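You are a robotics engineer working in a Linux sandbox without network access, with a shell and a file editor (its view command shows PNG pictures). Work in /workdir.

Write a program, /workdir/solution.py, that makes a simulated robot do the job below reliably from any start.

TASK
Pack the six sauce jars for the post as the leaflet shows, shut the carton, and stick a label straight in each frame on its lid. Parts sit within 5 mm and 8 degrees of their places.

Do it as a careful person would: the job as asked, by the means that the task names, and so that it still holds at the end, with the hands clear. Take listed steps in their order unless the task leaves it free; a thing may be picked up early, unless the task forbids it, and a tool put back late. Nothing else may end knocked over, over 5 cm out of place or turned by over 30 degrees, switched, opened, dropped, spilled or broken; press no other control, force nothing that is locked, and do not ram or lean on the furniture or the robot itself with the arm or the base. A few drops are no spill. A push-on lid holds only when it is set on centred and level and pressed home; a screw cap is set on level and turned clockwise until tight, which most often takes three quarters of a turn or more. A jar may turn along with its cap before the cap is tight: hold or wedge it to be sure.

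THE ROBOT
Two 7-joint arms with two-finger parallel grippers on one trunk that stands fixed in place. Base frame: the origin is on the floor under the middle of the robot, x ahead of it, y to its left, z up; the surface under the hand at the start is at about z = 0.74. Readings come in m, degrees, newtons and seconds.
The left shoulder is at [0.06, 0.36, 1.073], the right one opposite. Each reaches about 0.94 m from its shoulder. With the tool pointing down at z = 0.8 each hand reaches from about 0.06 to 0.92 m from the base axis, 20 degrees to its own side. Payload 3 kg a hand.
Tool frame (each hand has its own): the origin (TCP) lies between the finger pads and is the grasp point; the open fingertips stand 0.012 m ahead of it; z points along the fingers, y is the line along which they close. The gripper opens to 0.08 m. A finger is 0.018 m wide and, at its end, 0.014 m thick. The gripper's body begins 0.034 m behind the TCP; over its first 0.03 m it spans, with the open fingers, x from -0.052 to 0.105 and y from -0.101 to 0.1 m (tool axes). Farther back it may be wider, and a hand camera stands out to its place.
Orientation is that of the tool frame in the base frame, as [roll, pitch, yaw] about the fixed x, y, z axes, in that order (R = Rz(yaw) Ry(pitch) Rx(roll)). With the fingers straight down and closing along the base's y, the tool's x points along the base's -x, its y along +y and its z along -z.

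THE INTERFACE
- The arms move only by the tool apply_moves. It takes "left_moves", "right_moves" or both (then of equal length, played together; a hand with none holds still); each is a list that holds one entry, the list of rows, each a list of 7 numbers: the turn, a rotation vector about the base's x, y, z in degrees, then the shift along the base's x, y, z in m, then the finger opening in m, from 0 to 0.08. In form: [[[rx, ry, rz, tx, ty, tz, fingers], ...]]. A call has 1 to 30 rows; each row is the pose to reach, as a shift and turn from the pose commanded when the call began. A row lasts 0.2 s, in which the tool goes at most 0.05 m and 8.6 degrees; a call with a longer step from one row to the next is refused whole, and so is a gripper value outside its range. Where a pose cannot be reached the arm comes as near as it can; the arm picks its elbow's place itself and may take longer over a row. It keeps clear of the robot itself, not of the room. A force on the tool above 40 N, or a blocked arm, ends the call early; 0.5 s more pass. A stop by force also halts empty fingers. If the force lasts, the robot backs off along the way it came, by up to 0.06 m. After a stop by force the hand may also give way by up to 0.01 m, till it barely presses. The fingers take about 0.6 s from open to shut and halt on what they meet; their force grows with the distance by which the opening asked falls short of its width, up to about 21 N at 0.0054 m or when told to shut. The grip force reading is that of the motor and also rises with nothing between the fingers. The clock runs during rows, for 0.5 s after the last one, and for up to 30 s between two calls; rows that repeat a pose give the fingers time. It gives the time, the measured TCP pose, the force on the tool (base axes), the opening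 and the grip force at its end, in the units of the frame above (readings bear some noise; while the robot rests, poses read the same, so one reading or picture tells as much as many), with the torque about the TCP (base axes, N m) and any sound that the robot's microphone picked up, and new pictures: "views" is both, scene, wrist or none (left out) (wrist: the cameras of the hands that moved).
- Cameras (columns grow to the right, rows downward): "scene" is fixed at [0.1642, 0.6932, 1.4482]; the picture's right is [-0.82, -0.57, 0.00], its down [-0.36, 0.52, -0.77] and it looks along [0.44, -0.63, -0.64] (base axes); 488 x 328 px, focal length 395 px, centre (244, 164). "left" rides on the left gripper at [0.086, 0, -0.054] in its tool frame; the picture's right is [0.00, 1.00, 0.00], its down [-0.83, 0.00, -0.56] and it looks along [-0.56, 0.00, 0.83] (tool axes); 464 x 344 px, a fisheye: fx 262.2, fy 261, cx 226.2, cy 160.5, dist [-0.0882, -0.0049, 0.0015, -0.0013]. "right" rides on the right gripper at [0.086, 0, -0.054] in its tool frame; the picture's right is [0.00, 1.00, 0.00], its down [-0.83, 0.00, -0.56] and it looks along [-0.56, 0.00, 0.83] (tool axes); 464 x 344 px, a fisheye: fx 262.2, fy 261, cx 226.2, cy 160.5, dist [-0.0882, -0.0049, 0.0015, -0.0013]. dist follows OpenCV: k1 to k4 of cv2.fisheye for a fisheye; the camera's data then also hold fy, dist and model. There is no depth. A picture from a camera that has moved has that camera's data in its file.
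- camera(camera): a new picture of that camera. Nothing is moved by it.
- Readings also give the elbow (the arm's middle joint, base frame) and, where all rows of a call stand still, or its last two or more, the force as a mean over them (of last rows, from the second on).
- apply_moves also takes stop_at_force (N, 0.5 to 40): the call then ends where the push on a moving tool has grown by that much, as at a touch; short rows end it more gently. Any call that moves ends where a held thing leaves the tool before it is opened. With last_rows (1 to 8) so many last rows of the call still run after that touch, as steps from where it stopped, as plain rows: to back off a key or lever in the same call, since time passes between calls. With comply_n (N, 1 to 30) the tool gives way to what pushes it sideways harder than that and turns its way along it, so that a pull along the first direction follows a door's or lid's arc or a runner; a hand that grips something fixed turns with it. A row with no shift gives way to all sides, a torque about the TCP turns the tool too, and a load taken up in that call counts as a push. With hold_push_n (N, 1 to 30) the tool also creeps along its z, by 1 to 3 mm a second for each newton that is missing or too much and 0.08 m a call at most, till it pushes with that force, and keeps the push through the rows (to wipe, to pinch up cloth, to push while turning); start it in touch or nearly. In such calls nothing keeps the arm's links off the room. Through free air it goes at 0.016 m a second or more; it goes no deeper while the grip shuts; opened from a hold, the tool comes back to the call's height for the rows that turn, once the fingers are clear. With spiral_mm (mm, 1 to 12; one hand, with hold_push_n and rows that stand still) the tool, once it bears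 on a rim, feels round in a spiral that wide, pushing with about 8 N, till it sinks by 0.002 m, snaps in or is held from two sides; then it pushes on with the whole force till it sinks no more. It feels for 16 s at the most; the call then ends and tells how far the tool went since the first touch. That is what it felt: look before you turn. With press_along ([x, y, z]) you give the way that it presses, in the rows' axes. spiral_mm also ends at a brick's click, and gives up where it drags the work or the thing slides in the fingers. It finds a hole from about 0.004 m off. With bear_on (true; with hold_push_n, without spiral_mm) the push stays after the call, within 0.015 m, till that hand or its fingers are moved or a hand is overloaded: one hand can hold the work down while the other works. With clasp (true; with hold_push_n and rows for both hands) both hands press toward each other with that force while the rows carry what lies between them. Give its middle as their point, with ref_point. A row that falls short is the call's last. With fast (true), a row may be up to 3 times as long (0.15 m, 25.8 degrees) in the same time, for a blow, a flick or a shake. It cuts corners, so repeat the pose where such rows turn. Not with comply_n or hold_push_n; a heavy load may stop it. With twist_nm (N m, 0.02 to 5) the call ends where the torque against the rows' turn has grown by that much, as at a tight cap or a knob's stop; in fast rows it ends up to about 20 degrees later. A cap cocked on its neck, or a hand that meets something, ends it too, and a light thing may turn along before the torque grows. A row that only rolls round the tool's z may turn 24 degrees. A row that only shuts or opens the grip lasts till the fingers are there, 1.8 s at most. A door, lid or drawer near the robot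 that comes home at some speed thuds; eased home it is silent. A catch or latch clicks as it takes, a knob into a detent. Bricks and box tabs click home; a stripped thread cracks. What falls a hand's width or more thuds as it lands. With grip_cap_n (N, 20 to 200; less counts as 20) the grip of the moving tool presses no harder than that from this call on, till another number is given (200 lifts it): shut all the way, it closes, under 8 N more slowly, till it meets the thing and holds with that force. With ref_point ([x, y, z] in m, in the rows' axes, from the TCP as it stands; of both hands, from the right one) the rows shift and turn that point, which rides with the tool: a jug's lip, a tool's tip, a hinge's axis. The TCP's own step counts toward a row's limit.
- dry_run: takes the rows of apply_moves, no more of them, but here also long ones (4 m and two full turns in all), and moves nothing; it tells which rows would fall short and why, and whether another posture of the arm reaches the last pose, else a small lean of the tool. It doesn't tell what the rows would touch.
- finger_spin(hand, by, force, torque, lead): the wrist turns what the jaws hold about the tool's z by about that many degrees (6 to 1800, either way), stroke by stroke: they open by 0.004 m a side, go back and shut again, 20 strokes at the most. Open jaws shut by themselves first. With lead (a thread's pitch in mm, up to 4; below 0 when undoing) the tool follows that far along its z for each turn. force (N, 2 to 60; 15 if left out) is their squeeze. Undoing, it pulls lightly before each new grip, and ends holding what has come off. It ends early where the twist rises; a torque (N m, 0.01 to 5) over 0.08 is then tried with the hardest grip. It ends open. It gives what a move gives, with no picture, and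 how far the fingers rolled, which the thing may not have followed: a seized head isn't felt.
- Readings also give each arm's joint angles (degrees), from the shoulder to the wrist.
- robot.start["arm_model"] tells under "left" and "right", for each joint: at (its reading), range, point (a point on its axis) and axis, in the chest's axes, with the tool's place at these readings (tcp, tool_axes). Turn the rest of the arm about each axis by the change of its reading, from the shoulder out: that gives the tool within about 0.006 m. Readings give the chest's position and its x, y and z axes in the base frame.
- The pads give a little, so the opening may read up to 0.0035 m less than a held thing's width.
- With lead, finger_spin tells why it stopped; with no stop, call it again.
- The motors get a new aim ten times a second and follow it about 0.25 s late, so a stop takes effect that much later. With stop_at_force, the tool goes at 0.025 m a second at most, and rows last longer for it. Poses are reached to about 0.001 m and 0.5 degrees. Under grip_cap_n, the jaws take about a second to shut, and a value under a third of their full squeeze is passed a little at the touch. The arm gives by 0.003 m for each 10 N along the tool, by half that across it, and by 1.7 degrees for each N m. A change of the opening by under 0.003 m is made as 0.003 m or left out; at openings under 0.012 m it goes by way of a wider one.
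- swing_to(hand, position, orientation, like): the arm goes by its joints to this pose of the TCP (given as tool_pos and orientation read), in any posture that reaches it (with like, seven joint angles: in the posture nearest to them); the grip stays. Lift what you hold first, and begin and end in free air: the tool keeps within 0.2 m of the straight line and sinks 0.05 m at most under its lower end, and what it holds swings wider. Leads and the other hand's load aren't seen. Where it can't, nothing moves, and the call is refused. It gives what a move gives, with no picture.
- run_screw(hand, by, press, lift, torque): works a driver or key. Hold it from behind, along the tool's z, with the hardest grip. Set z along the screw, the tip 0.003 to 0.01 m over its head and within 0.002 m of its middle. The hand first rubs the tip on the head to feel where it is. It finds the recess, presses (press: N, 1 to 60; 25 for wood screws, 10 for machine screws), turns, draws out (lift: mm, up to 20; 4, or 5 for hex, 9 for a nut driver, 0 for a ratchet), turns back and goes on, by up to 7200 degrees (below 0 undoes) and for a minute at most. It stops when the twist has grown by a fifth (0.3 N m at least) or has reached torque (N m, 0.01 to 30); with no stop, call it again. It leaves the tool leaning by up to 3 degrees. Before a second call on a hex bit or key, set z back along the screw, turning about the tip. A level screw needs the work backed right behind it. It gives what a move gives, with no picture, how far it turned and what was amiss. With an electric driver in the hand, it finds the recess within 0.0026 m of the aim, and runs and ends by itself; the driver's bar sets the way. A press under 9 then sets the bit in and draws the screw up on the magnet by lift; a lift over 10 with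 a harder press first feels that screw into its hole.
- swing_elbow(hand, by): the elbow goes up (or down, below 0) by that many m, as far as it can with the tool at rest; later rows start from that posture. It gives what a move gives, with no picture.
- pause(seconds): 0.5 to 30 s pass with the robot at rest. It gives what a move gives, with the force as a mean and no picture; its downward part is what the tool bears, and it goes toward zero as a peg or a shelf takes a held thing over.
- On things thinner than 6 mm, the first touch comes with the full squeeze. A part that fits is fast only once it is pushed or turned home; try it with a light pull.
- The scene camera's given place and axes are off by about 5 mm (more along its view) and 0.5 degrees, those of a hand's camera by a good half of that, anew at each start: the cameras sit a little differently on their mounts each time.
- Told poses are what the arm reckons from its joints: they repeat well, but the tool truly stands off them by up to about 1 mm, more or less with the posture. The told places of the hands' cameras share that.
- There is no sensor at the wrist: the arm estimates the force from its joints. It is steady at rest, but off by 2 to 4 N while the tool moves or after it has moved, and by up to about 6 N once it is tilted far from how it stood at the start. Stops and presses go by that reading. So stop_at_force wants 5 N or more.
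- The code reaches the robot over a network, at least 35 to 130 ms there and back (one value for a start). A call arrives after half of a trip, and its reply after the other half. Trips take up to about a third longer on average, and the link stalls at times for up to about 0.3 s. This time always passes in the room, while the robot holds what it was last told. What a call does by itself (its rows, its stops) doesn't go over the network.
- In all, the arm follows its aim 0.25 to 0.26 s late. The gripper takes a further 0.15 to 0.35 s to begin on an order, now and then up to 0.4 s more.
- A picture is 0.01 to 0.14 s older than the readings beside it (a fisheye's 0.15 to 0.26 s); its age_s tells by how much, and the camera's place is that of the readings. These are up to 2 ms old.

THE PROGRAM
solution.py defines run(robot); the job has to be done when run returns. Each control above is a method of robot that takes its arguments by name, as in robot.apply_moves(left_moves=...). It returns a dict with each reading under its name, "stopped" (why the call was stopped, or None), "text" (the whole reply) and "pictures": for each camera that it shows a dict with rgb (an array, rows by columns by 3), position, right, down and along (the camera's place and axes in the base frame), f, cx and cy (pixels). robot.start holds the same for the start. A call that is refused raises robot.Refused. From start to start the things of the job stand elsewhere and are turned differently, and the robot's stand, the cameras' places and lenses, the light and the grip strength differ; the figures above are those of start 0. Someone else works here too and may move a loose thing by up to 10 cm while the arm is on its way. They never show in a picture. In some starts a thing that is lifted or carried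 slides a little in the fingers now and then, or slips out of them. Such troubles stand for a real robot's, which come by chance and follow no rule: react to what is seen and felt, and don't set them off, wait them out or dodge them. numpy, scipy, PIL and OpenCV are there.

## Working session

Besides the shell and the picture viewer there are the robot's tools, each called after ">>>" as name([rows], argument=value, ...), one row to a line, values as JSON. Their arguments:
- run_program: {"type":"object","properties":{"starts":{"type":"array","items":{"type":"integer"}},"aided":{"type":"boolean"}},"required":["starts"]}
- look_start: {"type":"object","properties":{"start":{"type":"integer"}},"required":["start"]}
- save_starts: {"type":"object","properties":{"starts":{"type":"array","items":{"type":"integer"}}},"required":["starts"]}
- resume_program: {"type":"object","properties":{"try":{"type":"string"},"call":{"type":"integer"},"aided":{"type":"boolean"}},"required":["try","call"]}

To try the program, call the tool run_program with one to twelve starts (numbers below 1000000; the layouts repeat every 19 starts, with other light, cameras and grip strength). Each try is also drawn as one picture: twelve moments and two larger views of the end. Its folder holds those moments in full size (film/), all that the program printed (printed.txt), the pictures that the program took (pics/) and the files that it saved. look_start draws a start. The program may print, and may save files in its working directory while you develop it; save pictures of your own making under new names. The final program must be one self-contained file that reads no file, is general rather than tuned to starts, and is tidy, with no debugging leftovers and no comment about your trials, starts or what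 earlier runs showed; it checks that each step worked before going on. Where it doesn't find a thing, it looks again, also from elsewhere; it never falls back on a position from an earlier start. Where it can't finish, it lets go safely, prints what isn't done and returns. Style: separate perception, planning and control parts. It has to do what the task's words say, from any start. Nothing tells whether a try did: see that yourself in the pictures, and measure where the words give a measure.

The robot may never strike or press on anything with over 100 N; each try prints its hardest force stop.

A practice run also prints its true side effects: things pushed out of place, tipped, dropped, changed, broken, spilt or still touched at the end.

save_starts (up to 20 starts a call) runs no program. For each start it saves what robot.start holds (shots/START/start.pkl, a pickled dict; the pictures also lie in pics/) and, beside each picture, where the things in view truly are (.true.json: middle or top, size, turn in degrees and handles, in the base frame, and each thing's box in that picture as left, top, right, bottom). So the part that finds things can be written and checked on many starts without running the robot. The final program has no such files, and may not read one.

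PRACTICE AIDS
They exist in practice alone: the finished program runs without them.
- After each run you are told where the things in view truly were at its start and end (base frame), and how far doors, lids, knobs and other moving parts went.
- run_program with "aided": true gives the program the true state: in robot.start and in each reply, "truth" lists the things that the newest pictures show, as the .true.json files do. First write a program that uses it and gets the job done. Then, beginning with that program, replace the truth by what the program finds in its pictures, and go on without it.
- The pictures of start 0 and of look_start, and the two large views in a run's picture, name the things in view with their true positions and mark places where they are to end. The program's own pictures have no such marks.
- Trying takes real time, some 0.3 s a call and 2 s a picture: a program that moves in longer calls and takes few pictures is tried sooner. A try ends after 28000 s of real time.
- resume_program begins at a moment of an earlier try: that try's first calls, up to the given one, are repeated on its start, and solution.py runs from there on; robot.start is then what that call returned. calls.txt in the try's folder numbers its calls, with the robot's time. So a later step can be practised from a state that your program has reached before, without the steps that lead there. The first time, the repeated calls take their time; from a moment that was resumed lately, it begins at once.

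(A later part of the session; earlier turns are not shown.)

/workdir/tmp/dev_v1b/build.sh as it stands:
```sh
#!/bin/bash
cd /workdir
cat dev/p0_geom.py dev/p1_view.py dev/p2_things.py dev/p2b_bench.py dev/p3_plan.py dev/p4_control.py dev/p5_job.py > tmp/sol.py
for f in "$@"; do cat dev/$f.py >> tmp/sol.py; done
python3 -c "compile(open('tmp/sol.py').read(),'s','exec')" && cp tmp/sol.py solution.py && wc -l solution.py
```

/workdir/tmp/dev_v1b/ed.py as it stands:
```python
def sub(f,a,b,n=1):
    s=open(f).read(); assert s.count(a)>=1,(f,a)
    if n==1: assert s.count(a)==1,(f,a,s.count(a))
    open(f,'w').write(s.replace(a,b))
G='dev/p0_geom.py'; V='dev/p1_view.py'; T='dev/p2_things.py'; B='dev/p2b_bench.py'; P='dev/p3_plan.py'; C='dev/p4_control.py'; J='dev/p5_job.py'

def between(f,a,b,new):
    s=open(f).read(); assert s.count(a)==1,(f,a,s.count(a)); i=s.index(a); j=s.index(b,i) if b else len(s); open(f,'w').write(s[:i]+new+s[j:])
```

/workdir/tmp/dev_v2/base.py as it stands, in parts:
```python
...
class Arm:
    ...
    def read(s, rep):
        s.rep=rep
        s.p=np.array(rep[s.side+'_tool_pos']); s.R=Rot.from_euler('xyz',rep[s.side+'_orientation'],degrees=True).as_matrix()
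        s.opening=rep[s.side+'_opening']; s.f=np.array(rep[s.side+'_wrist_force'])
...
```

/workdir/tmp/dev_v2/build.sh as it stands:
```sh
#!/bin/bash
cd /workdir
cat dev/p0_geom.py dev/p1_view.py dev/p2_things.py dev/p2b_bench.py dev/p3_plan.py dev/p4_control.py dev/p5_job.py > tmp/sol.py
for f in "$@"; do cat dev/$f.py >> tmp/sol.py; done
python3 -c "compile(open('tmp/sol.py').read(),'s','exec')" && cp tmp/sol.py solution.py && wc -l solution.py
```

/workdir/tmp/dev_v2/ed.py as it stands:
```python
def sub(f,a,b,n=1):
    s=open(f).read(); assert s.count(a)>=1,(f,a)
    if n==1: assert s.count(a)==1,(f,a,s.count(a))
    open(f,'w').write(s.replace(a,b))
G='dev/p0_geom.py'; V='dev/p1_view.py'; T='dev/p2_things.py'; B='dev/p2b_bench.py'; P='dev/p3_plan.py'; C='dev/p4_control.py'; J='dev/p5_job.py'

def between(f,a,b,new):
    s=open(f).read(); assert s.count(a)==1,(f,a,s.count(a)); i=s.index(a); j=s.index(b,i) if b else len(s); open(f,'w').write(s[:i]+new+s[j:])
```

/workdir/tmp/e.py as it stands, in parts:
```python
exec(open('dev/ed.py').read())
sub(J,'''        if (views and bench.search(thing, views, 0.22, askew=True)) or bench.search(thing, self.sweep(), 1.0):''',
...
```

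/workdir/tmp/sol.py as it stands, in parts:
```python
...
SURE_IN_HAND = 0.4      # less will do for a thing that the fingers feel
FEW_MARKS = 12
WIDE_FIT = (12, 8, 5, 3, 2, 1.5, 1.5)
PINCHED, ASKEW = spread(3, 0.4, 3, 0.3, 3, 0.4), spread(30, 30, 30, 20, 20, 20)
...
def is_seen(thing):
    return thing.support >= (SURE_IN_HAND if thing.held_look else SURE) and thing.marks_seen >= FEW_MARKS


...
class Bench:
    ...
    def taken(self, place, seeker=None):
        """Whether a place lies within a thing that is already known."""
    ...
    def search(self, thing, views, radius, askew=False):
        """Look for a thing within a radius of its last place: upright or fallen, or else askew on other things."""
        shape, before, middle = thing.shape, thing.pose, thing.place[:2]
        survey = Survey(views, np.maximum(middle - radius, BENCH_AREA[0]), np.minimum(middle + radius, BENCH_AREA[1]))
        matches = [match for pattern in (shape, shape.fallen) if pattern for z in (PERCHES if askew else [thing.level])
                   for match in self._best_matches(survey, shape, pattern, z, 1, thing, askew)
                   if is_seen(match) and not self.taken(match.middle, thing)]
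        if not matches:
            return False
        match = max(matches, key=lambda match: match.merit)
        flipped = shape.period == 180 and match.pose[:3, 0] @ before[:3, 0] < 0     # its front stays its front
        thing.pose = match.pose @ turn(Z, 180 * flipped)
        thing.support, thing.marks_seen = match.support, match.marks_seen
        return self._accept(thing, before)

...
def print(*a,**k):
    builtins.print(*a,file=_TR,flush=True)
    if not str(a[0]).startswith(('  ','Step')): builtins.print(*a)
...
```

```bash
cd /workdir; python3 - <<'E'
exec(open('dev/ed.py').read())
sub(B,"FEW_MARKS = 12\n","FEW_MARKS, MANY_MARKS = 12, 80\n")
sub(B,"""                   if is_seen(match) and not self.taken(match.middle, thing)]
        if not matches:""","""                   if is_seen(match) and not self.taken(match.middle, thing)]
        if askew:       # with so much freedom, a few marks fit almost anywhere
            matches = [match for match in matches if match.marks_seen >= MANY_MARKS]
        if not matches:""")
E
cat dev/p1_view.py
```

```text
# ---------------------------------------------------------------------------
# Perception 1: pictures, and fitting models of known things to their edges
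# ---------------------------------------------------------------------------

def hand_blocks(opening, margin=0.0):
    """The gripper as boxes (middle, half size) in the tool frame."""
    blocks = [((0, 0, -70 * MM), (31 * MM, 104 * MM, 36 * MM))]
    for side in (-1, 1):
        y = opening / 2
        blocks.append(((0, side * (y + 7 * MM), 1 * MM), (9 * MM, 7.5 * MM, 11 * MM)))
        blocks.append(((0, side * (y + 12 * MM), -15 * MM), (10.5 * MM, 10 * MM, 7 * MM)))
        blocks.append(((0, side * (y + 16 * MM), -28 * MM), (10.5 * MM, 11 * MM, 7 * MM)))
    return [(np.array(middle), np.array(half) + margin) for middle, half in blocks]


def crosses_box(eye, points, middle, half):
    """Which of the sight lines from the eye to the points pass through a box."""
    way = points - eye
    way = np.where(np.abs(way) < 1e-9, 1e-9, way)
    low, high = (middle - half - eye) / way, (middle + half - eye) / way
    enter, leave = np.minimum(low, high).max(axis=-1), np.maximum(low, high).min(axis=-1)
    return (enter < leave) & (enter < 1) & (leave > 0)


def crosses_drum(eye, points, radius, bottom, top):
    """Which of the sight lines pass through a cylinder round the z axis."""
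    way = points - eye
    a = np.maximum((way[..., :2] ** 2).sum(axis=-1), 1e-12)
    b = way[..., :2] @ eye[:2]
    root = np.sqrt(np.maximum(b * b - a * (eye[:2] @ eye[:2] - radius ** 2), 0))
    rise = np.where(np.abs(way[..., 2]) < 1e-9, 1e-9, way[..., 2])
    low, high = (bottom - eye[2]) / rise, (top - eye[2]) / rise
    enter = np.maximum((-b - root) / a, np.minimum(low, high))
    leave = np.minimum((-b + root) / a, np.maximum(low, high))
    return (enter < leave) & (enter < 1) & (leave > 0)


class Correction:
    """How far a hand camera truly sits from its told place, and how far it may."""

    def __init__(self, freedom):
        self.pose, self.freedom = np.eye(4), freedom


class View:
    """One picture of a hand camera, balanced so that the bench is grey."""

    LENS_RADIUS = 252
    TINTS = {"light": (0.30, 0.45, 0.25), "brown": (1, 0, -1), "gold": (0.3, 0.9, -1.2),
             "red": (1, -1, 0), "pink": (1.3, -1.4, 0.1), "mauve": (0.9, -1.95, 1.05),
             "yellow": (0.3, 1.0, -0.6), "dark": (-0.30, -0.45, -0.25)}
    HUES = {"brown": ((0.30, -0.35), (0.10, 0.14)), "gold": ((0.21, -0.85), (0.14, 0.35)),
            "red": ((1.10, -0.15), (0.60, 0.30)), "pink": ((0.27, 0.05), (0.14, 0.09)),
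            "white": ((0.02, -0.02), (0.15, 0.15))}     # middle and width of log(r/g), log(b/g)

    def __init__(self, picture, tool, opening, mount):
        axes = np.column_stack([picture["right"], picture["down"], picture["along"]])
        self.told = shift(*picture["position"])
        self.told[:3, :3] = Rotation.from_matrix(axes).as_matrix()
        self.tool, self.opening = tool, opening
        self.mount, self.stance = mount, Correction(ARM_SPREAD)     # for all its pictures, and for this one
        self.in_the_way = []                                        # the other hand, if it is in the picture
        self.focal = np.array([picture["f"], picture.get("fy", picture["f"])])
        self.centre = np.array([picture["cx"], picture["cy"]]) - 0.5
        self.bend = np.r_[1.0, picture.get("dist", np.zeros(4))]
        raw = picture["rgb"].astype(np.float32)
        self.size = raw.shape[1::-1]
        self.grid = np.stack(np.meshgrid(*map(np.arange, self.size)), axis=-1).astype(float)
        self.open = self._open_pixels()
        self.rgb = raw / self._bench_colour(raw)
        self.layers = {}

    @property
    def pose(self):
        return self.told @ self.mount.pose @ self.stance.pose

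    @property
    def eye(self):
        return self.pose[:3, 3]

    def _open_pixels(self):
        """Pixels inside the lens circle that do not show the hand itself."""
        coarse = self.grid[::2, ::2]
        to_tool = inverse(self.tool)
        eye, far = apply(to_tool, self.eye), apply(to_tool, self.eye + self.rays(coarse))
        free = np.linalg.norm(coarse - self.centre, axis=-1) < self.LENS_RADIUS
        for middle, half in hand_blocks(self.opening, 2.5 * MM):
            free &= ~crosses_box(eye, far, middle, half)
        free[[0, -1], :] = free[:, [0, -1]] = False
        return cv2.resize(free.astype(np.uint8), self.size, interpolation=cv2.INTER_NEAREST) > 0

    def _bench_colour(self, raw):
        """The bench is the bluest of the large, fairly bright areas."""
        pixels = cv2.blur(raw, (5, 5))[self.open][::7] + 1
        pixels = pixels[pixels.sum(axis=1) > 0.7 * np.median(pixels.sum(axis=1))]
        warmth = pixels[:, 0] / pixels[:, 2]
        low, high = np.percentile(warmth, [4, 22])
        return np.median(pixels[(warmth >= low) & (warmth <= high)], axis=0).astype(np.float32)

    def layer(self, tint):
        if tint not in self.layers:
            self.layers[tint] = self.rgb @ np.float32(self.TINTS[tint])
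        return self.layers[tint]

    def likeness(self, hue):
        """How well each pixel matches a hue (0 to 1); white also has to be lighter than the bench."""
        if ("hue", hue) not in self.layers:
            logs = np.log(cv2.GaussianBlur(self.rgb, (0, 0), 0.8) + 0.03)
            middle, width = np.float32(self.HUES[hue])
            match = 1 / (1 + (((logs[..., ::2] - logs[..., 1:2] - middle) / width) ** 2).sum(axis=-1) ** 2)
            if hue == "white":
                match = np.clip(logs[..., 1] / 0.5, -0.5, match)
            self.layers["hue", hue] = match
        return self.layers["hue", hue]

    def project(self, points):
        local = apply(inverse(self.pose), points)
        across = np.maximum(np.hypot(local[..., 0], local[..., 1]), 1e-9)
        angle = np.minimum(np.arctan2(across, local[..., 2]), 1.5)
        radius = angle * np.polyval(self.bend[::-1], angle ** 2)
        return self.centre + self.focal * local[..., :2] * (radius / across)[..., None]

    def rays(self, pixels):
        flat = (np.asarray(pixels, float) - self.centre) / self.focal
        radius = np.maximum(np.linalg.norm(flat, axis=-1), 1e-9)
        angles = np.linspace(0, 1.5, 300)
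        angle = np.interp(radius, angles * np.polyval(self.bend[::-1], angles ** 2), angles)
        local = np.concatenate([flat * (np.sin(angle) / radius)[..., None], np.cos(angle)[..., None]], axis=-1)
        return local @ self.pose[:3, :3].T

    def shows(self, pixels):
        column = np.clip(np.rint(pixels[..., 0]).astype(int), 0, self.size[0] - 1)
        row = np.clip(np.rint(pixels[..., 1]).astype(int), 0, self.size[1] - 1)
        return self.open[row, column]

    @staticmethod
    def sample(layer, pixels):
        return ndimage.map_coordinates(layer, [pixels[..., 1], pixels[..., 0]], order=1, mode="nearest")


def span(low, high, step):
    return np.linspace(low, high, 1 + int(np.ceil(abs(high - low) / step)))


def round_about(radius, count=24):
    angles = np.linspace(0, 2 * np.pi, count, endpoint=False)
    return radius * np.column_stack([np.cos(angles), np.sin(angles)])


def area(x_range, y_range, step=6.0):
    return np.array(list(itertools.product(span(*x_range, step), span(*y_range, step))))


def border(half_x, half_y, step=6.0):
    points = area((-half_x, half_x), (-half_y, half_y), step)
    return points[(np.abs(points) > np.array([half_x, half_y]) - 0.01).any(axis=1)]


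class Shape:
    """A model of a thing; its methods take mm, with the origin under the thing's middle.

    Marks lie along its edges. Each has a place, the edge's direction, a direction towards
    the side on which its tint is stronger, and the radius of the rod whose outline it is.
    Patches say where a hue is expected (or not, with a weight below zero).
    Boxes and drums block the sight; the points of its hull keep the hands away.
    """

    def __init__(self, name, period, soft_width=None, held_tint=None):
        self.name, self.period = name, period       # it looks the same when turned by period
        self.soft_width = soft_width                # its free width between the fingers, if it gives
        self.held_tint = held_tint                  # if its edges look different in the hand's shadow
        self.guesses = [np.eye(4)]                  # poses that a match of its patches may stand for
        self.fallen = None                          # its look when it lies on its side
        self.points, self.tangents, self.inward, self.hull = np.zeros((4, 0, 3))
        self.radii, self.tints = np.zeros(0), np.zeros(0, dtype="U12")
        self.boxes, self.drums, self.patches = [], [], []

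    def marks(self, points, tangents, inward, tint, rod=0.0):
        count = len(points)
        self.points = np.vstack([self.points, points * MM])
        self.tangents = np.vstack([self.tangents, np.broadcast_to(tangents, (count, 3))])
        self.inward = np.vstack([self.inward, np.broadcast_to(inward, (count, 3))])
        self.radii = np.r_[self.radii, np.full(count, rod * MM)]
        self.tints = np.r_[self.tints, [tint] * count]

    def line(self, start, end, inward, tint, count, rod=0.0):
        start, end = np.array(start, float), np.array(end, float)
        shares = (np.arange(count)[:, None] + 1.0) / (count + 1)
        self.marks(start + shares * (end - start), unit(end - start), inward, tint, rod)

    def rectangle(self, half_x, half_y, z, tint, counts, sense=1, x=0.0, y=0.0):
        for side in (-1, 1):
            self.line((x - half_x, y + side * half_y, z), (x + half_x, y + side * half_y, z),
                      -sense * side * Y, tint, counts[0])
            self.line((x + side * half_x, y - half_y, z), (x + side * half_x, y + half_y, z),
                      -sense * side * X, tint, counts[1])

    def circle(self, radius, z, tint, count, sense=1, y=0.0, rod=0.0, inward=None):
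        outward = np.column_stack([round_about(1.0, count), np.zeros(count)])
        self.marks(outward * radius + (0, y, z), np.cross(Z, outward),
                   -sense * outward if inward is None else inward, tint, rod)

    def include(self, other, offset):
        """Take over the marks of another shape."""
        for index in range(len(other.points)):
            self.marks(other.points[[index]] / MM + offset, other.tangents[index], other.inward[index],
                       other.tints[index], other.radii[index] / MM)

    def patch(self, hue, weight, z, *points):
        self.patches.append((hue, weight, z * MM, np.vstack(points) * MM))

    def cover(self, points, z):
        self.hull = np.vstack([self.hull, np.column_stack([points, np.broadcast_to(z, len(points))]) * MM])

    def box(self, x_range, y_range, z_range):
        low, high = np.array([x_range, y_range, z_range], float).T * MM
        self.boxes.append(((low + high) / 2, np.abs(high - low) / 2))
        self.cover(area(x_range, y_range), z_range[1])

    def drum(self, radius, bottom, top):
        self.drums.append((radius * MM, bottom * MM, top * MM))

    @property
    def height(self):
        return self.hull[:, 2].max()

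    def squeezed(self, opening):
        """Its look in a grip along y."""
        factor = min(opening / (self.soft_width * MM), 1.0) if self.soft_width else 1.0
        look, scale = copy.copy(self), np.array([1, factor, 1])
        look.points, look.tangents = self.points * scale, unit(self.tangents * scale)
        look.boxes = [(middle * scale, half * scale) for middle, half in self.boxes]
        look.drums = [(radius * factor, bottom, top) for radius, bottom, top in self.drums]
        look.tints = np.full(len(self.tints), self.held_tint) if self.held_tint else self.tints
        return look

    def blocks(self, eye, points, margin):
        hidden = np.zeros(points.shape[:-1], bool)
        for middle, half in self.boxes:
            hidden |= crosses_box(eye, points, middle, np.maximum(half + margin, 1e-5))
        for radius, bottom, top in self.drums:
            hidden |= crosses_drum(eye, points, radius + margin, bottom - margin, top + margin)
        return hidden


class Thing:
    """A shape at a pose, with how well the pictures bore that pose out (0 to 1)."""

    def __init__(self, shape, pose):
        self.shape, self.pose = shape, pose
        self.support, self.marks_seen = 0.0, 0
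        self.level = pose[2, 3]     # the height at which it was first found
        self.held_look = None       # while it is between the fingers

    @property
    def place(self):
        return self.pose[:3, 3]

    @property
    def middle(self):
        return apply(self.pose, self.shape.height / 2 * Z)

    @property
    def lies(self):
        return self.shape.fallen is not None and lean_of(self.pose) > 60

    @property
    def look(self):
        return self.held_look or (self.shape.fallen if self.lies else self.shape)

    @property
    def merit(self):
        """For choosing between rival fits."""
        return self.marks_seen * (self.support - 0.3)

    def hides(self, eye, points, margin):
        to_local = inverse(self.pose)
        return self.look.blocks(apply(to_local, eye), apply(to_local, points), margin)

    def outline(self, view, others=()):
        """The marks in sight: their places, pixels, picture normals and tints."""
        shape, axes = self.look, self.pose[:3, :3]
        points, tangents = apply(self.pose, shape.points), shape.tangents @ axes.T
        sight = unit(points - view.eye)
        across = np.cross(tangents, points - view.eye)
        miss = np.maximum(np.linalg.norm(across, axis=1), 1e-9)         # by which each edge passes the eye
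        broad = (miss > 0.3 * np.linalg.norm(points - view.eye, axis=1)) & (miss > 1.2 * np.abs(shape.radii))
        across = unit(across)
        facing = (across * (shape.inward @ axes.T)).sum(axis=1)
        across *= np.where(shape.radii != 0, np.sign(shape.radii), np.sign(facing))[:, None]
        points = points - across * (miss * np.tan(np.arcsin(np.minimum(np.abs(shape.radii) / miss, 0.9))))[:, None]
        pixels = view.project(points)
        along = unit(view.project(points + tangents * MM) - pixels)
        normals = np.column_stack([-along[:, 1], along[:, 0]])
        normals *= np.sign(((view.project(points + across * MM) - pixels) * normals).sum(axis=1))[:, None]
        seen = broad & view.shows(pixels) & ((np.abs(facing) > 0.1) | (shape.radii != 0))
        seen &= ~self.hides(view.eye, points, -0.3 * MM)
        beside = points - 0.4 * MM * across       # these tints do not show against the thing's own faces
        seen &= ~np.isin(shape.tints, ("brown", "gold", "pink")) | ~self.hides(view.eye, 2 * beside - view.eye, 0)
        for other in {*others, *view.in_the_way}:
            if other is not self and np.linalg.norm(other.place - self.place) < 0.3:
                seen &= ~other.hides(view.eye, points - 2 * MM * sight, 1.0 * MM)
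        return points[seen], pixels[seen], normals[seen], shape.tints[seen]


def edge_profiles(view, pixels, normals, tints, reach):
    """How strongly each mark's edge shows at offsets along its normal."""
    offsets = np.arange(-reach - 1.0, reach + 1.01, 0.5)
    along = np.column_stack([normals[:, 1], -normals[:, 0]])
    spots = (pixels[:, None, None] + offsets[:, None, None] * normals[:, None, None]
             + np.array([-1.0, 0.0, 1.0])[:, None] * along[:, None, None])
    light = view.sample(view.layer("light"), spots).mean(axis=2)
    strength = np.zeros((len(pixels), len(offsets) - 2))
    for tint in np.unique(tints):
        rows = tints == tint
        for name in tint.split("|"):
            if name == "line":
                profile = light[rows]
                padded = np.pad(profile, ((0, 0), (3, 3)), mode="edge")
                value = (np.minimum(padded[:, :-6], padded[:, 6:]) - profile)[:, 1:-1] * 2
            else:
                profile = view.sample(view.layer(name), spots[rows]).mean(axis=2)
                value = profile[:, 2:] - profile[:, :-2]
            strength[rows] = np.maximum(strength[rows], value)
    return offsets[1:-1], strength / (light.mean(axis=1, keepdims=True) + 0.3)


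def find_edges(view, pixels, normals, tints, reach):
    """For each mark: the offset in pixels to its edge, and a weight from 0 to 1."""
    offsets, strength = edge_profiles(view, pixels, normals, tints, reach)
    left, middle, right = strength[:, :-2], strength[:, 1:-1], strength[:, 2:]
    peaks = np.where((middle >= left) & (middle > right), middle, 0)
    best = np.argmax(np.sqrt(peaks) * np.exp(-0.5 * (offsets[1:-1] / reach) ** 2), axis=1)
    rows = np.arange(len(pixels))
    a, b, c = left[rows, best], middle[rows, best], right[rows, best]
    offset = offsets[1:-1][best] + 0.5 * np.clip((c - a) / np.maximum(2 * (2 * b - a - c), 1e-6), -0.5, 0.5)
    return offset, np.clip((peaks[rows, best] - 0.015) / 0.045, 0, 1)


def edge_equations(thing, view, others, reach):
    """Offsets of the edges, weights, and their rates with the thing's and the camera's twist."""
    points, pixels, normals, tints = thing.outline(view, others)
    if len(points) == 0:
        return np.zeros(0), np.zeros(0), np.zeros((0, 6)), np.zeros((0, 6))
    offset, weight = find_edges(view, pixels, normals, tints, reach)
    rate = np.column_stack([((view.project(points + axis * 1e-4) - pixels) * normals).sum(axis=1) / 1e-4
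                            for axis in (X, Y, Z)])

    def by_twist(pose):
        return np.hstack([rate @ pose[:3, :3], np.cross(points - pose[:3, 3], rate) @ pose[:3, :3]])

    return offset, weight, by_twist(thing.pose), -by_twist(view.pose)


def spread(x, y, z, roll, pitch, yaw):
    """How far a pose may stray, in mm and degrees about its own axes."""
    return np.maximum(np.r_[np.array([x, y, z]) * MM, np.radians([roll, pitch, yaw])], 1e-6)


def in_own_axes(freedom, pose):
    """A spread in the axes of a thing at a pose, from that in the axes round it."""
    return (freedom.reshape(2, 3) @ np.abs(pose[:3, :3])).ravel()


ON_BENCH = spread(30, 30, 0, 0, 0, 20)
MOUNT_SPREAD = spread(3, 3, 3, 0.3, 0.3, 0.3)
ARM_SPREAD = spread(0.3, 0.3, 0.3, 0.04, 0.04, 0.04)
OTHER_ARM_SPREAD = spread(1.5, 1.5, 1.5, 0.2, 0.2, 0.2)
EDGE_NOISE = 1.0        # pixels; generous, since neighbouring marks err alike


def fit(things, views, freedom=ON_BENCH, others=(), reaches=(6, 4, 3, 2, 1.5, 1.5), mounts=()):
    """Move the things (and the given camera mounts) until their edges match the pictures."""
    corrections = [*mounts, *(view.stance for view in views)]
    bodies = [*things, *corrections]
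    homes = [thing.pose for thing in things] + [np.eye(4)] * len(corrections)
    spreads = np.array(np.broadcast_to(freedom, (len(things), 6)))
    spreads[[thing.shape.period == 0 for thing in things], 5] = 1e-6
    spreads = np.concatenate([spreads.ravel(), *(correction.freedom for correction in corrections)])
    for reach in reaches:
        strayed = np.concatenate([twist_of(inverse(home) @ body.pose) for home, body in zip(homes, bodies)])
        matrix, pull = np.diag(spreads ** -2.0), -strayed / spreads ** 2
        agreed, seen = np.zeros((2, len(things)))
        for view, (index, thing) in itertools.product(views, enumerate(things)):
            offset, weight, by_thing, by_camera = edge_equations(thing, view, [*things, *others], reach)
            agreed[index] += ((weight > 0.2) & (np.abs(offset) < 1.0)).sum()
            seen[index] += len(offset)
            rows = np.zeros((len(offset), len(bodies), 6))
            rows[:, index] = by_thing
            rows[:, [body in (view.mount, view.stance) for body in bodies]] = by_camera[:, None]
            rows = rows.reshape(len(offset), len(spreads))
            weight = weight / (1 + (offset / (0.45 * reach)) ** 2) / EDGE_NOISE ** 2
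            matrix += rows.T @ (rows * weight[:, None])
            pull += rows.T @ (offset * weight)
        for body, step in zip(bodies, np.linalg.solve(matrix, pull).reshape(-1, 6)):
            body.pose = nudged(body.pose, step)
    for thing, good, count in zip(things, agreed, seen):
        thing.support, thing.marks_seen = good / max(count, 1), int(count)


def evidence(thing, pose, views):
    """How many of a thing's marks would lie near edges if it had this pose."""
    trial, total = copy.copy(thing), 0.0
    trial.pose = pose
    for view in views:
        _, pixels, normals, tints = trial.outline(view)
        if len(pixels):
            offset, weight = find_edges(view, pixels, normals, tints, 4)
            total += (weight * np.exp(-(offset / 3) ** 2)).sum()
    return total


def fit_from(guesses, things, views, freedom, others):
    """Fit things, the first one from the best of several guesses at its pose. The first guess is favoured."""
    thing, homes = things[0], [body.pose for body in things[1:]]

    def attempt(guess, bonus=0):
        for body, pose in zip(things, [guess, *homes]):
            body.pose = pose
        fit(things, views, freedom, others)
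        return thing.merit + bonus, [(body.pose, body.support, body.marks_seen) for body in things]

    results = [attempt(guesses[0], 5)]
    if thing.support < 0.88 and thing.marks_seen:
        least = 0.7 * evidence(thing, thing.pose, views)
        ranked = sorted(((evidence(thing, guess, views), guess) for guess in guesses[1:]), key=lambda pair: -pair[0])
        results += [attempt(guess) for score, guess in ranked[:3] if score > least]
    for body, outcome in zip(things, max(results, key=lambda result: result[0])[1]):
        body.pose, body.support, body.marks_seen = outcome


class Survey:
    """Searches a part of the bench for things, by where their hues lie in all the given views."""

    CELL = 3 * MM
    UNSEEN = 0.2        # likeness given to cells that no view shows

    def __init__(self, views, low, high):
        self.views, self.low, self.maps = views, np.array(low, float), {}
        self.grid = np.stack(np.meshgrid(*(np.arange(a, b, self.CELL) for a, b in zip(low, high)),
                                         indexing="ij"), axis=-1)

    def level(self, hue, z):
        """The mean likeness to a hue at a height; near views count most."""
        if (hue, round(z, 4)) not in self.maps:
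            points = np.dstack([self.grid, np.full(self.grid.shape[:2], z)])
            weights = np.full(self.grid.shape[:2], 0.1)
            total = weights * self.UNSEEN
            for view in self.views:
                pixels = view.project(points).astype(np.float32)
                weight = view.shows(pixels) / ((points - view.eye) ** 2).sum(axis=-1)
                total += weight * cv2.remap(view.likeness(hue), pixels, None, cv2.INTER_LINEAR)
                weights += weight
            self.maps[hue, round(z, 4)] = np.float32(total / weights)
        return self.maps[hue, round(z, 4)]

    def scores(self, shape, z, yaw):
        total = 0.0
        for hue, weight, height, points in shape.patches:
            cells = np.rint(points @ turn(Z, yaw)[:2, :2].T / self.CELL).astype(int)
            half = np.abs(cells).max()
            kernel = np.zeros((2 * half + 1, 2 * half + 1), np.float32)
            np.add.at(kernel, tuple((cells + half).T), weight / len(cells))
            total = total + cv2.filter2D(self.level(hue, z + height), -1, kernel, borderType=cv2.BORDER_REPLICATE)
        return total

    def candidates(self, shape, z, count, yaws=None):
        """The likeliest poses, best first, each with its score."""
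        yaws = np.arange(0.0, max(shape.period, 1.0), 5.0) if yaws is None else yaws
        stack = np.array([self.scores(shape, z, yaw) for yaw in yaws])
        best = stack.max(axis=0)
        peaks = np.argwhere(best == ndimage.maximum_filter(best, size=13))
        peaks = sorted(map(tuple, peaks), key=lambda cell: -best[cell])[:count]
        return [(best[cell], upright(*self.grid[cell], z, yaws[np.argmax(stack[(slice(None), *cell)])]))
                for cell in peaks]
```

```bash
cd /workdir; head -12 tmp/final_v1.py; cat dev/p2_things.py | head -60; python3 - <<'E'
s=open('/workdir/dev/p0_geom.py').read()
print(repr(s[:80]))
E
```

```text
import contextlib
import copy
import itertools
from dataclasses import dataclass

import cv2
import numpy as np
from scipy import ndimage
from scipy.spatial.transform import Rotation

# ---------------------------------------------------------------------------
# Geometry: poses are 4 x 4 matrices, lengths are in m, angles in degrees

# ---------------------------------------------------------------------------
# Perception 2: the things of this job (x runs along a thing, y away from its front)
# ---------------------------------------------------------------------------

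BENCH = 0.74
BENCH_AREA = (0.14, -0.56), (1.06, 0.62)


def carton_shape():
    shape = Shape("carton", 180)
    shape.rectangle(96, 65, 46, "light|brown", (22, 16))
    shape.rectangle(93, 62, 46, "light|brown", (22, 16), sense=-1)
    shape.rectangle(100, 69, 24, "brown", (12, 8))
    shape.rectangle(100, 69, 0, "brown", (12, 8))
    for side in (-1, 1):
        shape.box((-96, 96), (side * 62, side * 65), (0, 46))
        shape.box((side * 93, side * 96), (-65, 65), (0, 46))
        shape.box((-100, 100), (side * 65, side * 69), (0, 24))
        shape.box((side * 96, side * 100), (-69, 69), (0, 24))
    shape.patch("brown", 0.5, 42, border(94, 63))
    shape.patch("brown", 0.5, 12, border(96, 65))
    shape.patch("brown", -0.5, 46, border(107, 76))
    shape.patch("brown", -0.3, 0, border(109, 78))
    return shape


def pad_shape():
    shape = Shape("foam pad", 180, soft_width=33.3, held_tint="light|dark")
    shape.rectangle(86, 60, 10, "light", (20, 14))
    for y in (-31, 31):
        shape.circle(14, 10, "light", 14, sense=-1, y=y)
    shape.box((-86, 86), (-60, 60), (0, 10))
    shape.patch("white", 0.6, 10, border(79, 53))
    shape.patch("white", -0.6, 10, border(93, 67))
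    shape.patch("white", 0.3, 10, round_about(21) + (0, 31), round_about(21) - (0, 31))
    shape.patch("white", -0.3, 8, round_about(6) + (0, 31), round_about(6) - (0, 31))
    return shape


def divider_shape(name, half):
    shape = Shape(name, 180, held_tint="light|dark|brown")
    for side in (-1, 1):
        shape.line((-half, side * 1.5, 34), (half, side * 1.5, 34), -side * Y, "light|brown", int(half / 3.5))
        shape.line((-half, side * 1.5, 0), (half, side * 1.5, 0), Z, "brown", int(half / 7))
        for face in (-1.5, 1.5):
            shape.line((side * half, face, 0), (side * half, face, 34), unit(-side * X - face / 1.5 * Y), "brown", 10)
        for z, inward in ((0, Z), (34, -Z)):
            shape.line((side * half, -1.5, z), (side * half, 1.5, z), unit(inward - side * X), "brown", 3)
    shape.box((-half, half), (-1.5, 1.5), (0, 34))
    for z in (10, 26):
        shape.patch("brown", 0.5, z, area((4 - half, half - 4), (0, 0)))
    shape.patch("brown", -0.5, 42, area((-half, half), (0, 0)))
    shape.patch("brown", -0.5, 18, *(area((side * (half + 5), side * (half + 11)), (0, 0)) for side in (-1, 1)))
    return shape


def rack_shape():
    """The block in whose slots the dividers stand; it is known by them."""
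    shape = Shape("rack", 360)
'import contextlib\nimport copy\nimport itertools\nfrom dataclasses import dataclass'
```

```bash
cd /workdir; dev/build.sh; python3 tmp/unused.py; awk 'length>120' solution.py; cat tmp/dif.py | head -20; head -30 dev/t9.py
```

```text
2046 solution.py
unused: ['run']
for a,b in zip(open('tmp/t9_before.txt'),open('tmp/t9_after.txt')):
    a,b=a.split(),b.split(); print(a[0],[(x,y) for x,y in zip(a,b) if x!=y])
exec(open('dev/sv.py').read())
import time
SH={s.name:s for s in (CARTON,PAD,RACK,SLEEVE,JAR,LID,FEEDER,LEAFLET,LONG,SHORT,FRAGILE,ADDRESS)}
def world(s):
    B=Bench(); B.things=[Thing(SH[k],p) for k,p in pickle.load(open(f'tmp/stock{s}.pkl','rb'))]
    B.parcel=B.one(CARTON); B.spots=[t.pose for t in B.things if t.shape in (PAD,SLEEVE,JAR)]; return B
for s in map(int,sys.argv[1:]):
    t0=time.time(); B=world(s)
    C=B.parcel; busy='left'; line=f'{s:2d}'
    for sh,seats in ((PAD,[PAD_SEAT]),(LONG,[LONG_SEAT]),(SHORT,SHORT_SEATS),(SLEEVE,CELL_SEATS),(JAR,CELL_SEATS),(LID,[LID_SEAT])):
        line+=' |'+sh.name[:3]
        for seat in seats:
            th=min(B.loose(sh),key=lambda t:flat_distance(t.pose,C.pose)); goal=C.pose@seat; way=HANDLING[sh]
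            p=plan_transfer(th,raised(goal,way.drop),B.besides(th),busy); busy=p.side if p else busy
            if p is None: line+=' NONE'+str(th.place[:2].round(2))
            else:
                O=Obstacles(B.besides(th)); pick=th.pose@turn(Z,p.turn)@p.grasp; g=raised(goal,way.drop)
                place=g@turn(Z,best_turn(p.side,g,p.grasp,way.turns,way.release,O)[1])@p.grasp
                g1=O.gaps(pick,hand_columns(way.approach)).min()/MM; g2=O.gaps(place,hand_columns(way.release)).min()/MM
                line+=f' {p.side[0]}{min(g1,99):.0f}/{g2:.0f}'
                if lean_of(p.grasp@DOWN)>1: line+='t%.0f'%lean_of(p.grasp@DOWN)
                if sh in (LONG,SHORT,PAD): line+='(%.0f,%.0f)'%(p.grasp[0,3]/MM,p.grasp[2,3]/MM)
                if sh is SLEEVE and p.grasp[2,3]>0.049: line+='HI'
                try:
                    r=plan_route(p.side,raised(pick,0.02),raised(place,max(way.mouth+0.015,0.07)),hand_columns(way.squeeze,(sh,inverse(p.grasp))),O)
                    if len(r)>3: line+='V'
                    if r[0][2,3]-pick[2,3]>0.125: line+='H%.0f'%((r[0][2,3]-pick[2,3])/MM)
                except Setback: line+='NOROUTE'
            th.pose=goal; B.mark_packed(th)
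    for sh,fr in LABEL_FRAMES:
```

```bash
cd /workdir; python3 - <<'E'
p='/workdir/dev/p0_geom.py'
s=open(p).read()
doc='''"""Packs six sauce jars in a carton, shuts it and sticks two labels on its lid.

Perception finds the things by their hues and fits models of them to the edges in the hand cameras' pictures.
Planning chooses arms, grasps and routes. Control moves the arms, checks each step and tries again after a setback.
"""

'''
open(p,'w').write(doc+s)
E
dev/build.sh; (python3 dev/t9.py 0 1 2 3 4 5 6 7 8 9 > tmp/t9a.txt & python3 dev/t9.py 10 11 12 13 14 15 16 17 18 > tmp/t9b.txt; wait); cat tmp/t9a.txt tmp/t9b.txt > tmp/t9_after.txt; grep -c "NONE\|NOROUTE" tmp/t9_after.txt; sed -E 's/^(..).*\|lid/\1 lid/' tmp/t9_after.txt
```

```text
2052 solution.py
0
 0 lid l46/22 (60, 0) (60, 0) 23s
 1 lid l64/22 (60, 0) (55, 0) 23s
 2 lid l66/22 (60, 0) (60, 0) 30s
 3 lid l46/22 (60, 0) (60, 0) 31s
 4 lid l95/22 (60, 0) (60, 0) 29s
 5 lid l54/22 (60, 0) (60, 0) 34s
 6 lid l55/22 (60, 0) (60, 0) 27s
 7 lid l44/22 (60, 0) (60, 0) 38s
 8 lid l44/22 (60, 0) (60, 0) 25s
 9 lid l67/22 (60, 0) (60, 0) 38s
10 lid l87/22 (60, 0) (60, 0) 24s
11 lid l53/22 (60, 0) (60, 0) 27s
12 lid l50/22 (60, 0) (60, 0) 26s
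13 lid l66/22 (60, 0) (60, -16) 33s
14 lid l66/22 (60, 0) (60, 0) 29s
15 lid l57/22 (60, 0) (60, 0) 33s
16 lid l67/22 (60, 0) (60, 0) 34s
17 lid l46/22 (60, 0) (60, 8) 28s
18 lid l44/22 (60, 0) (60, 0) 26s
```

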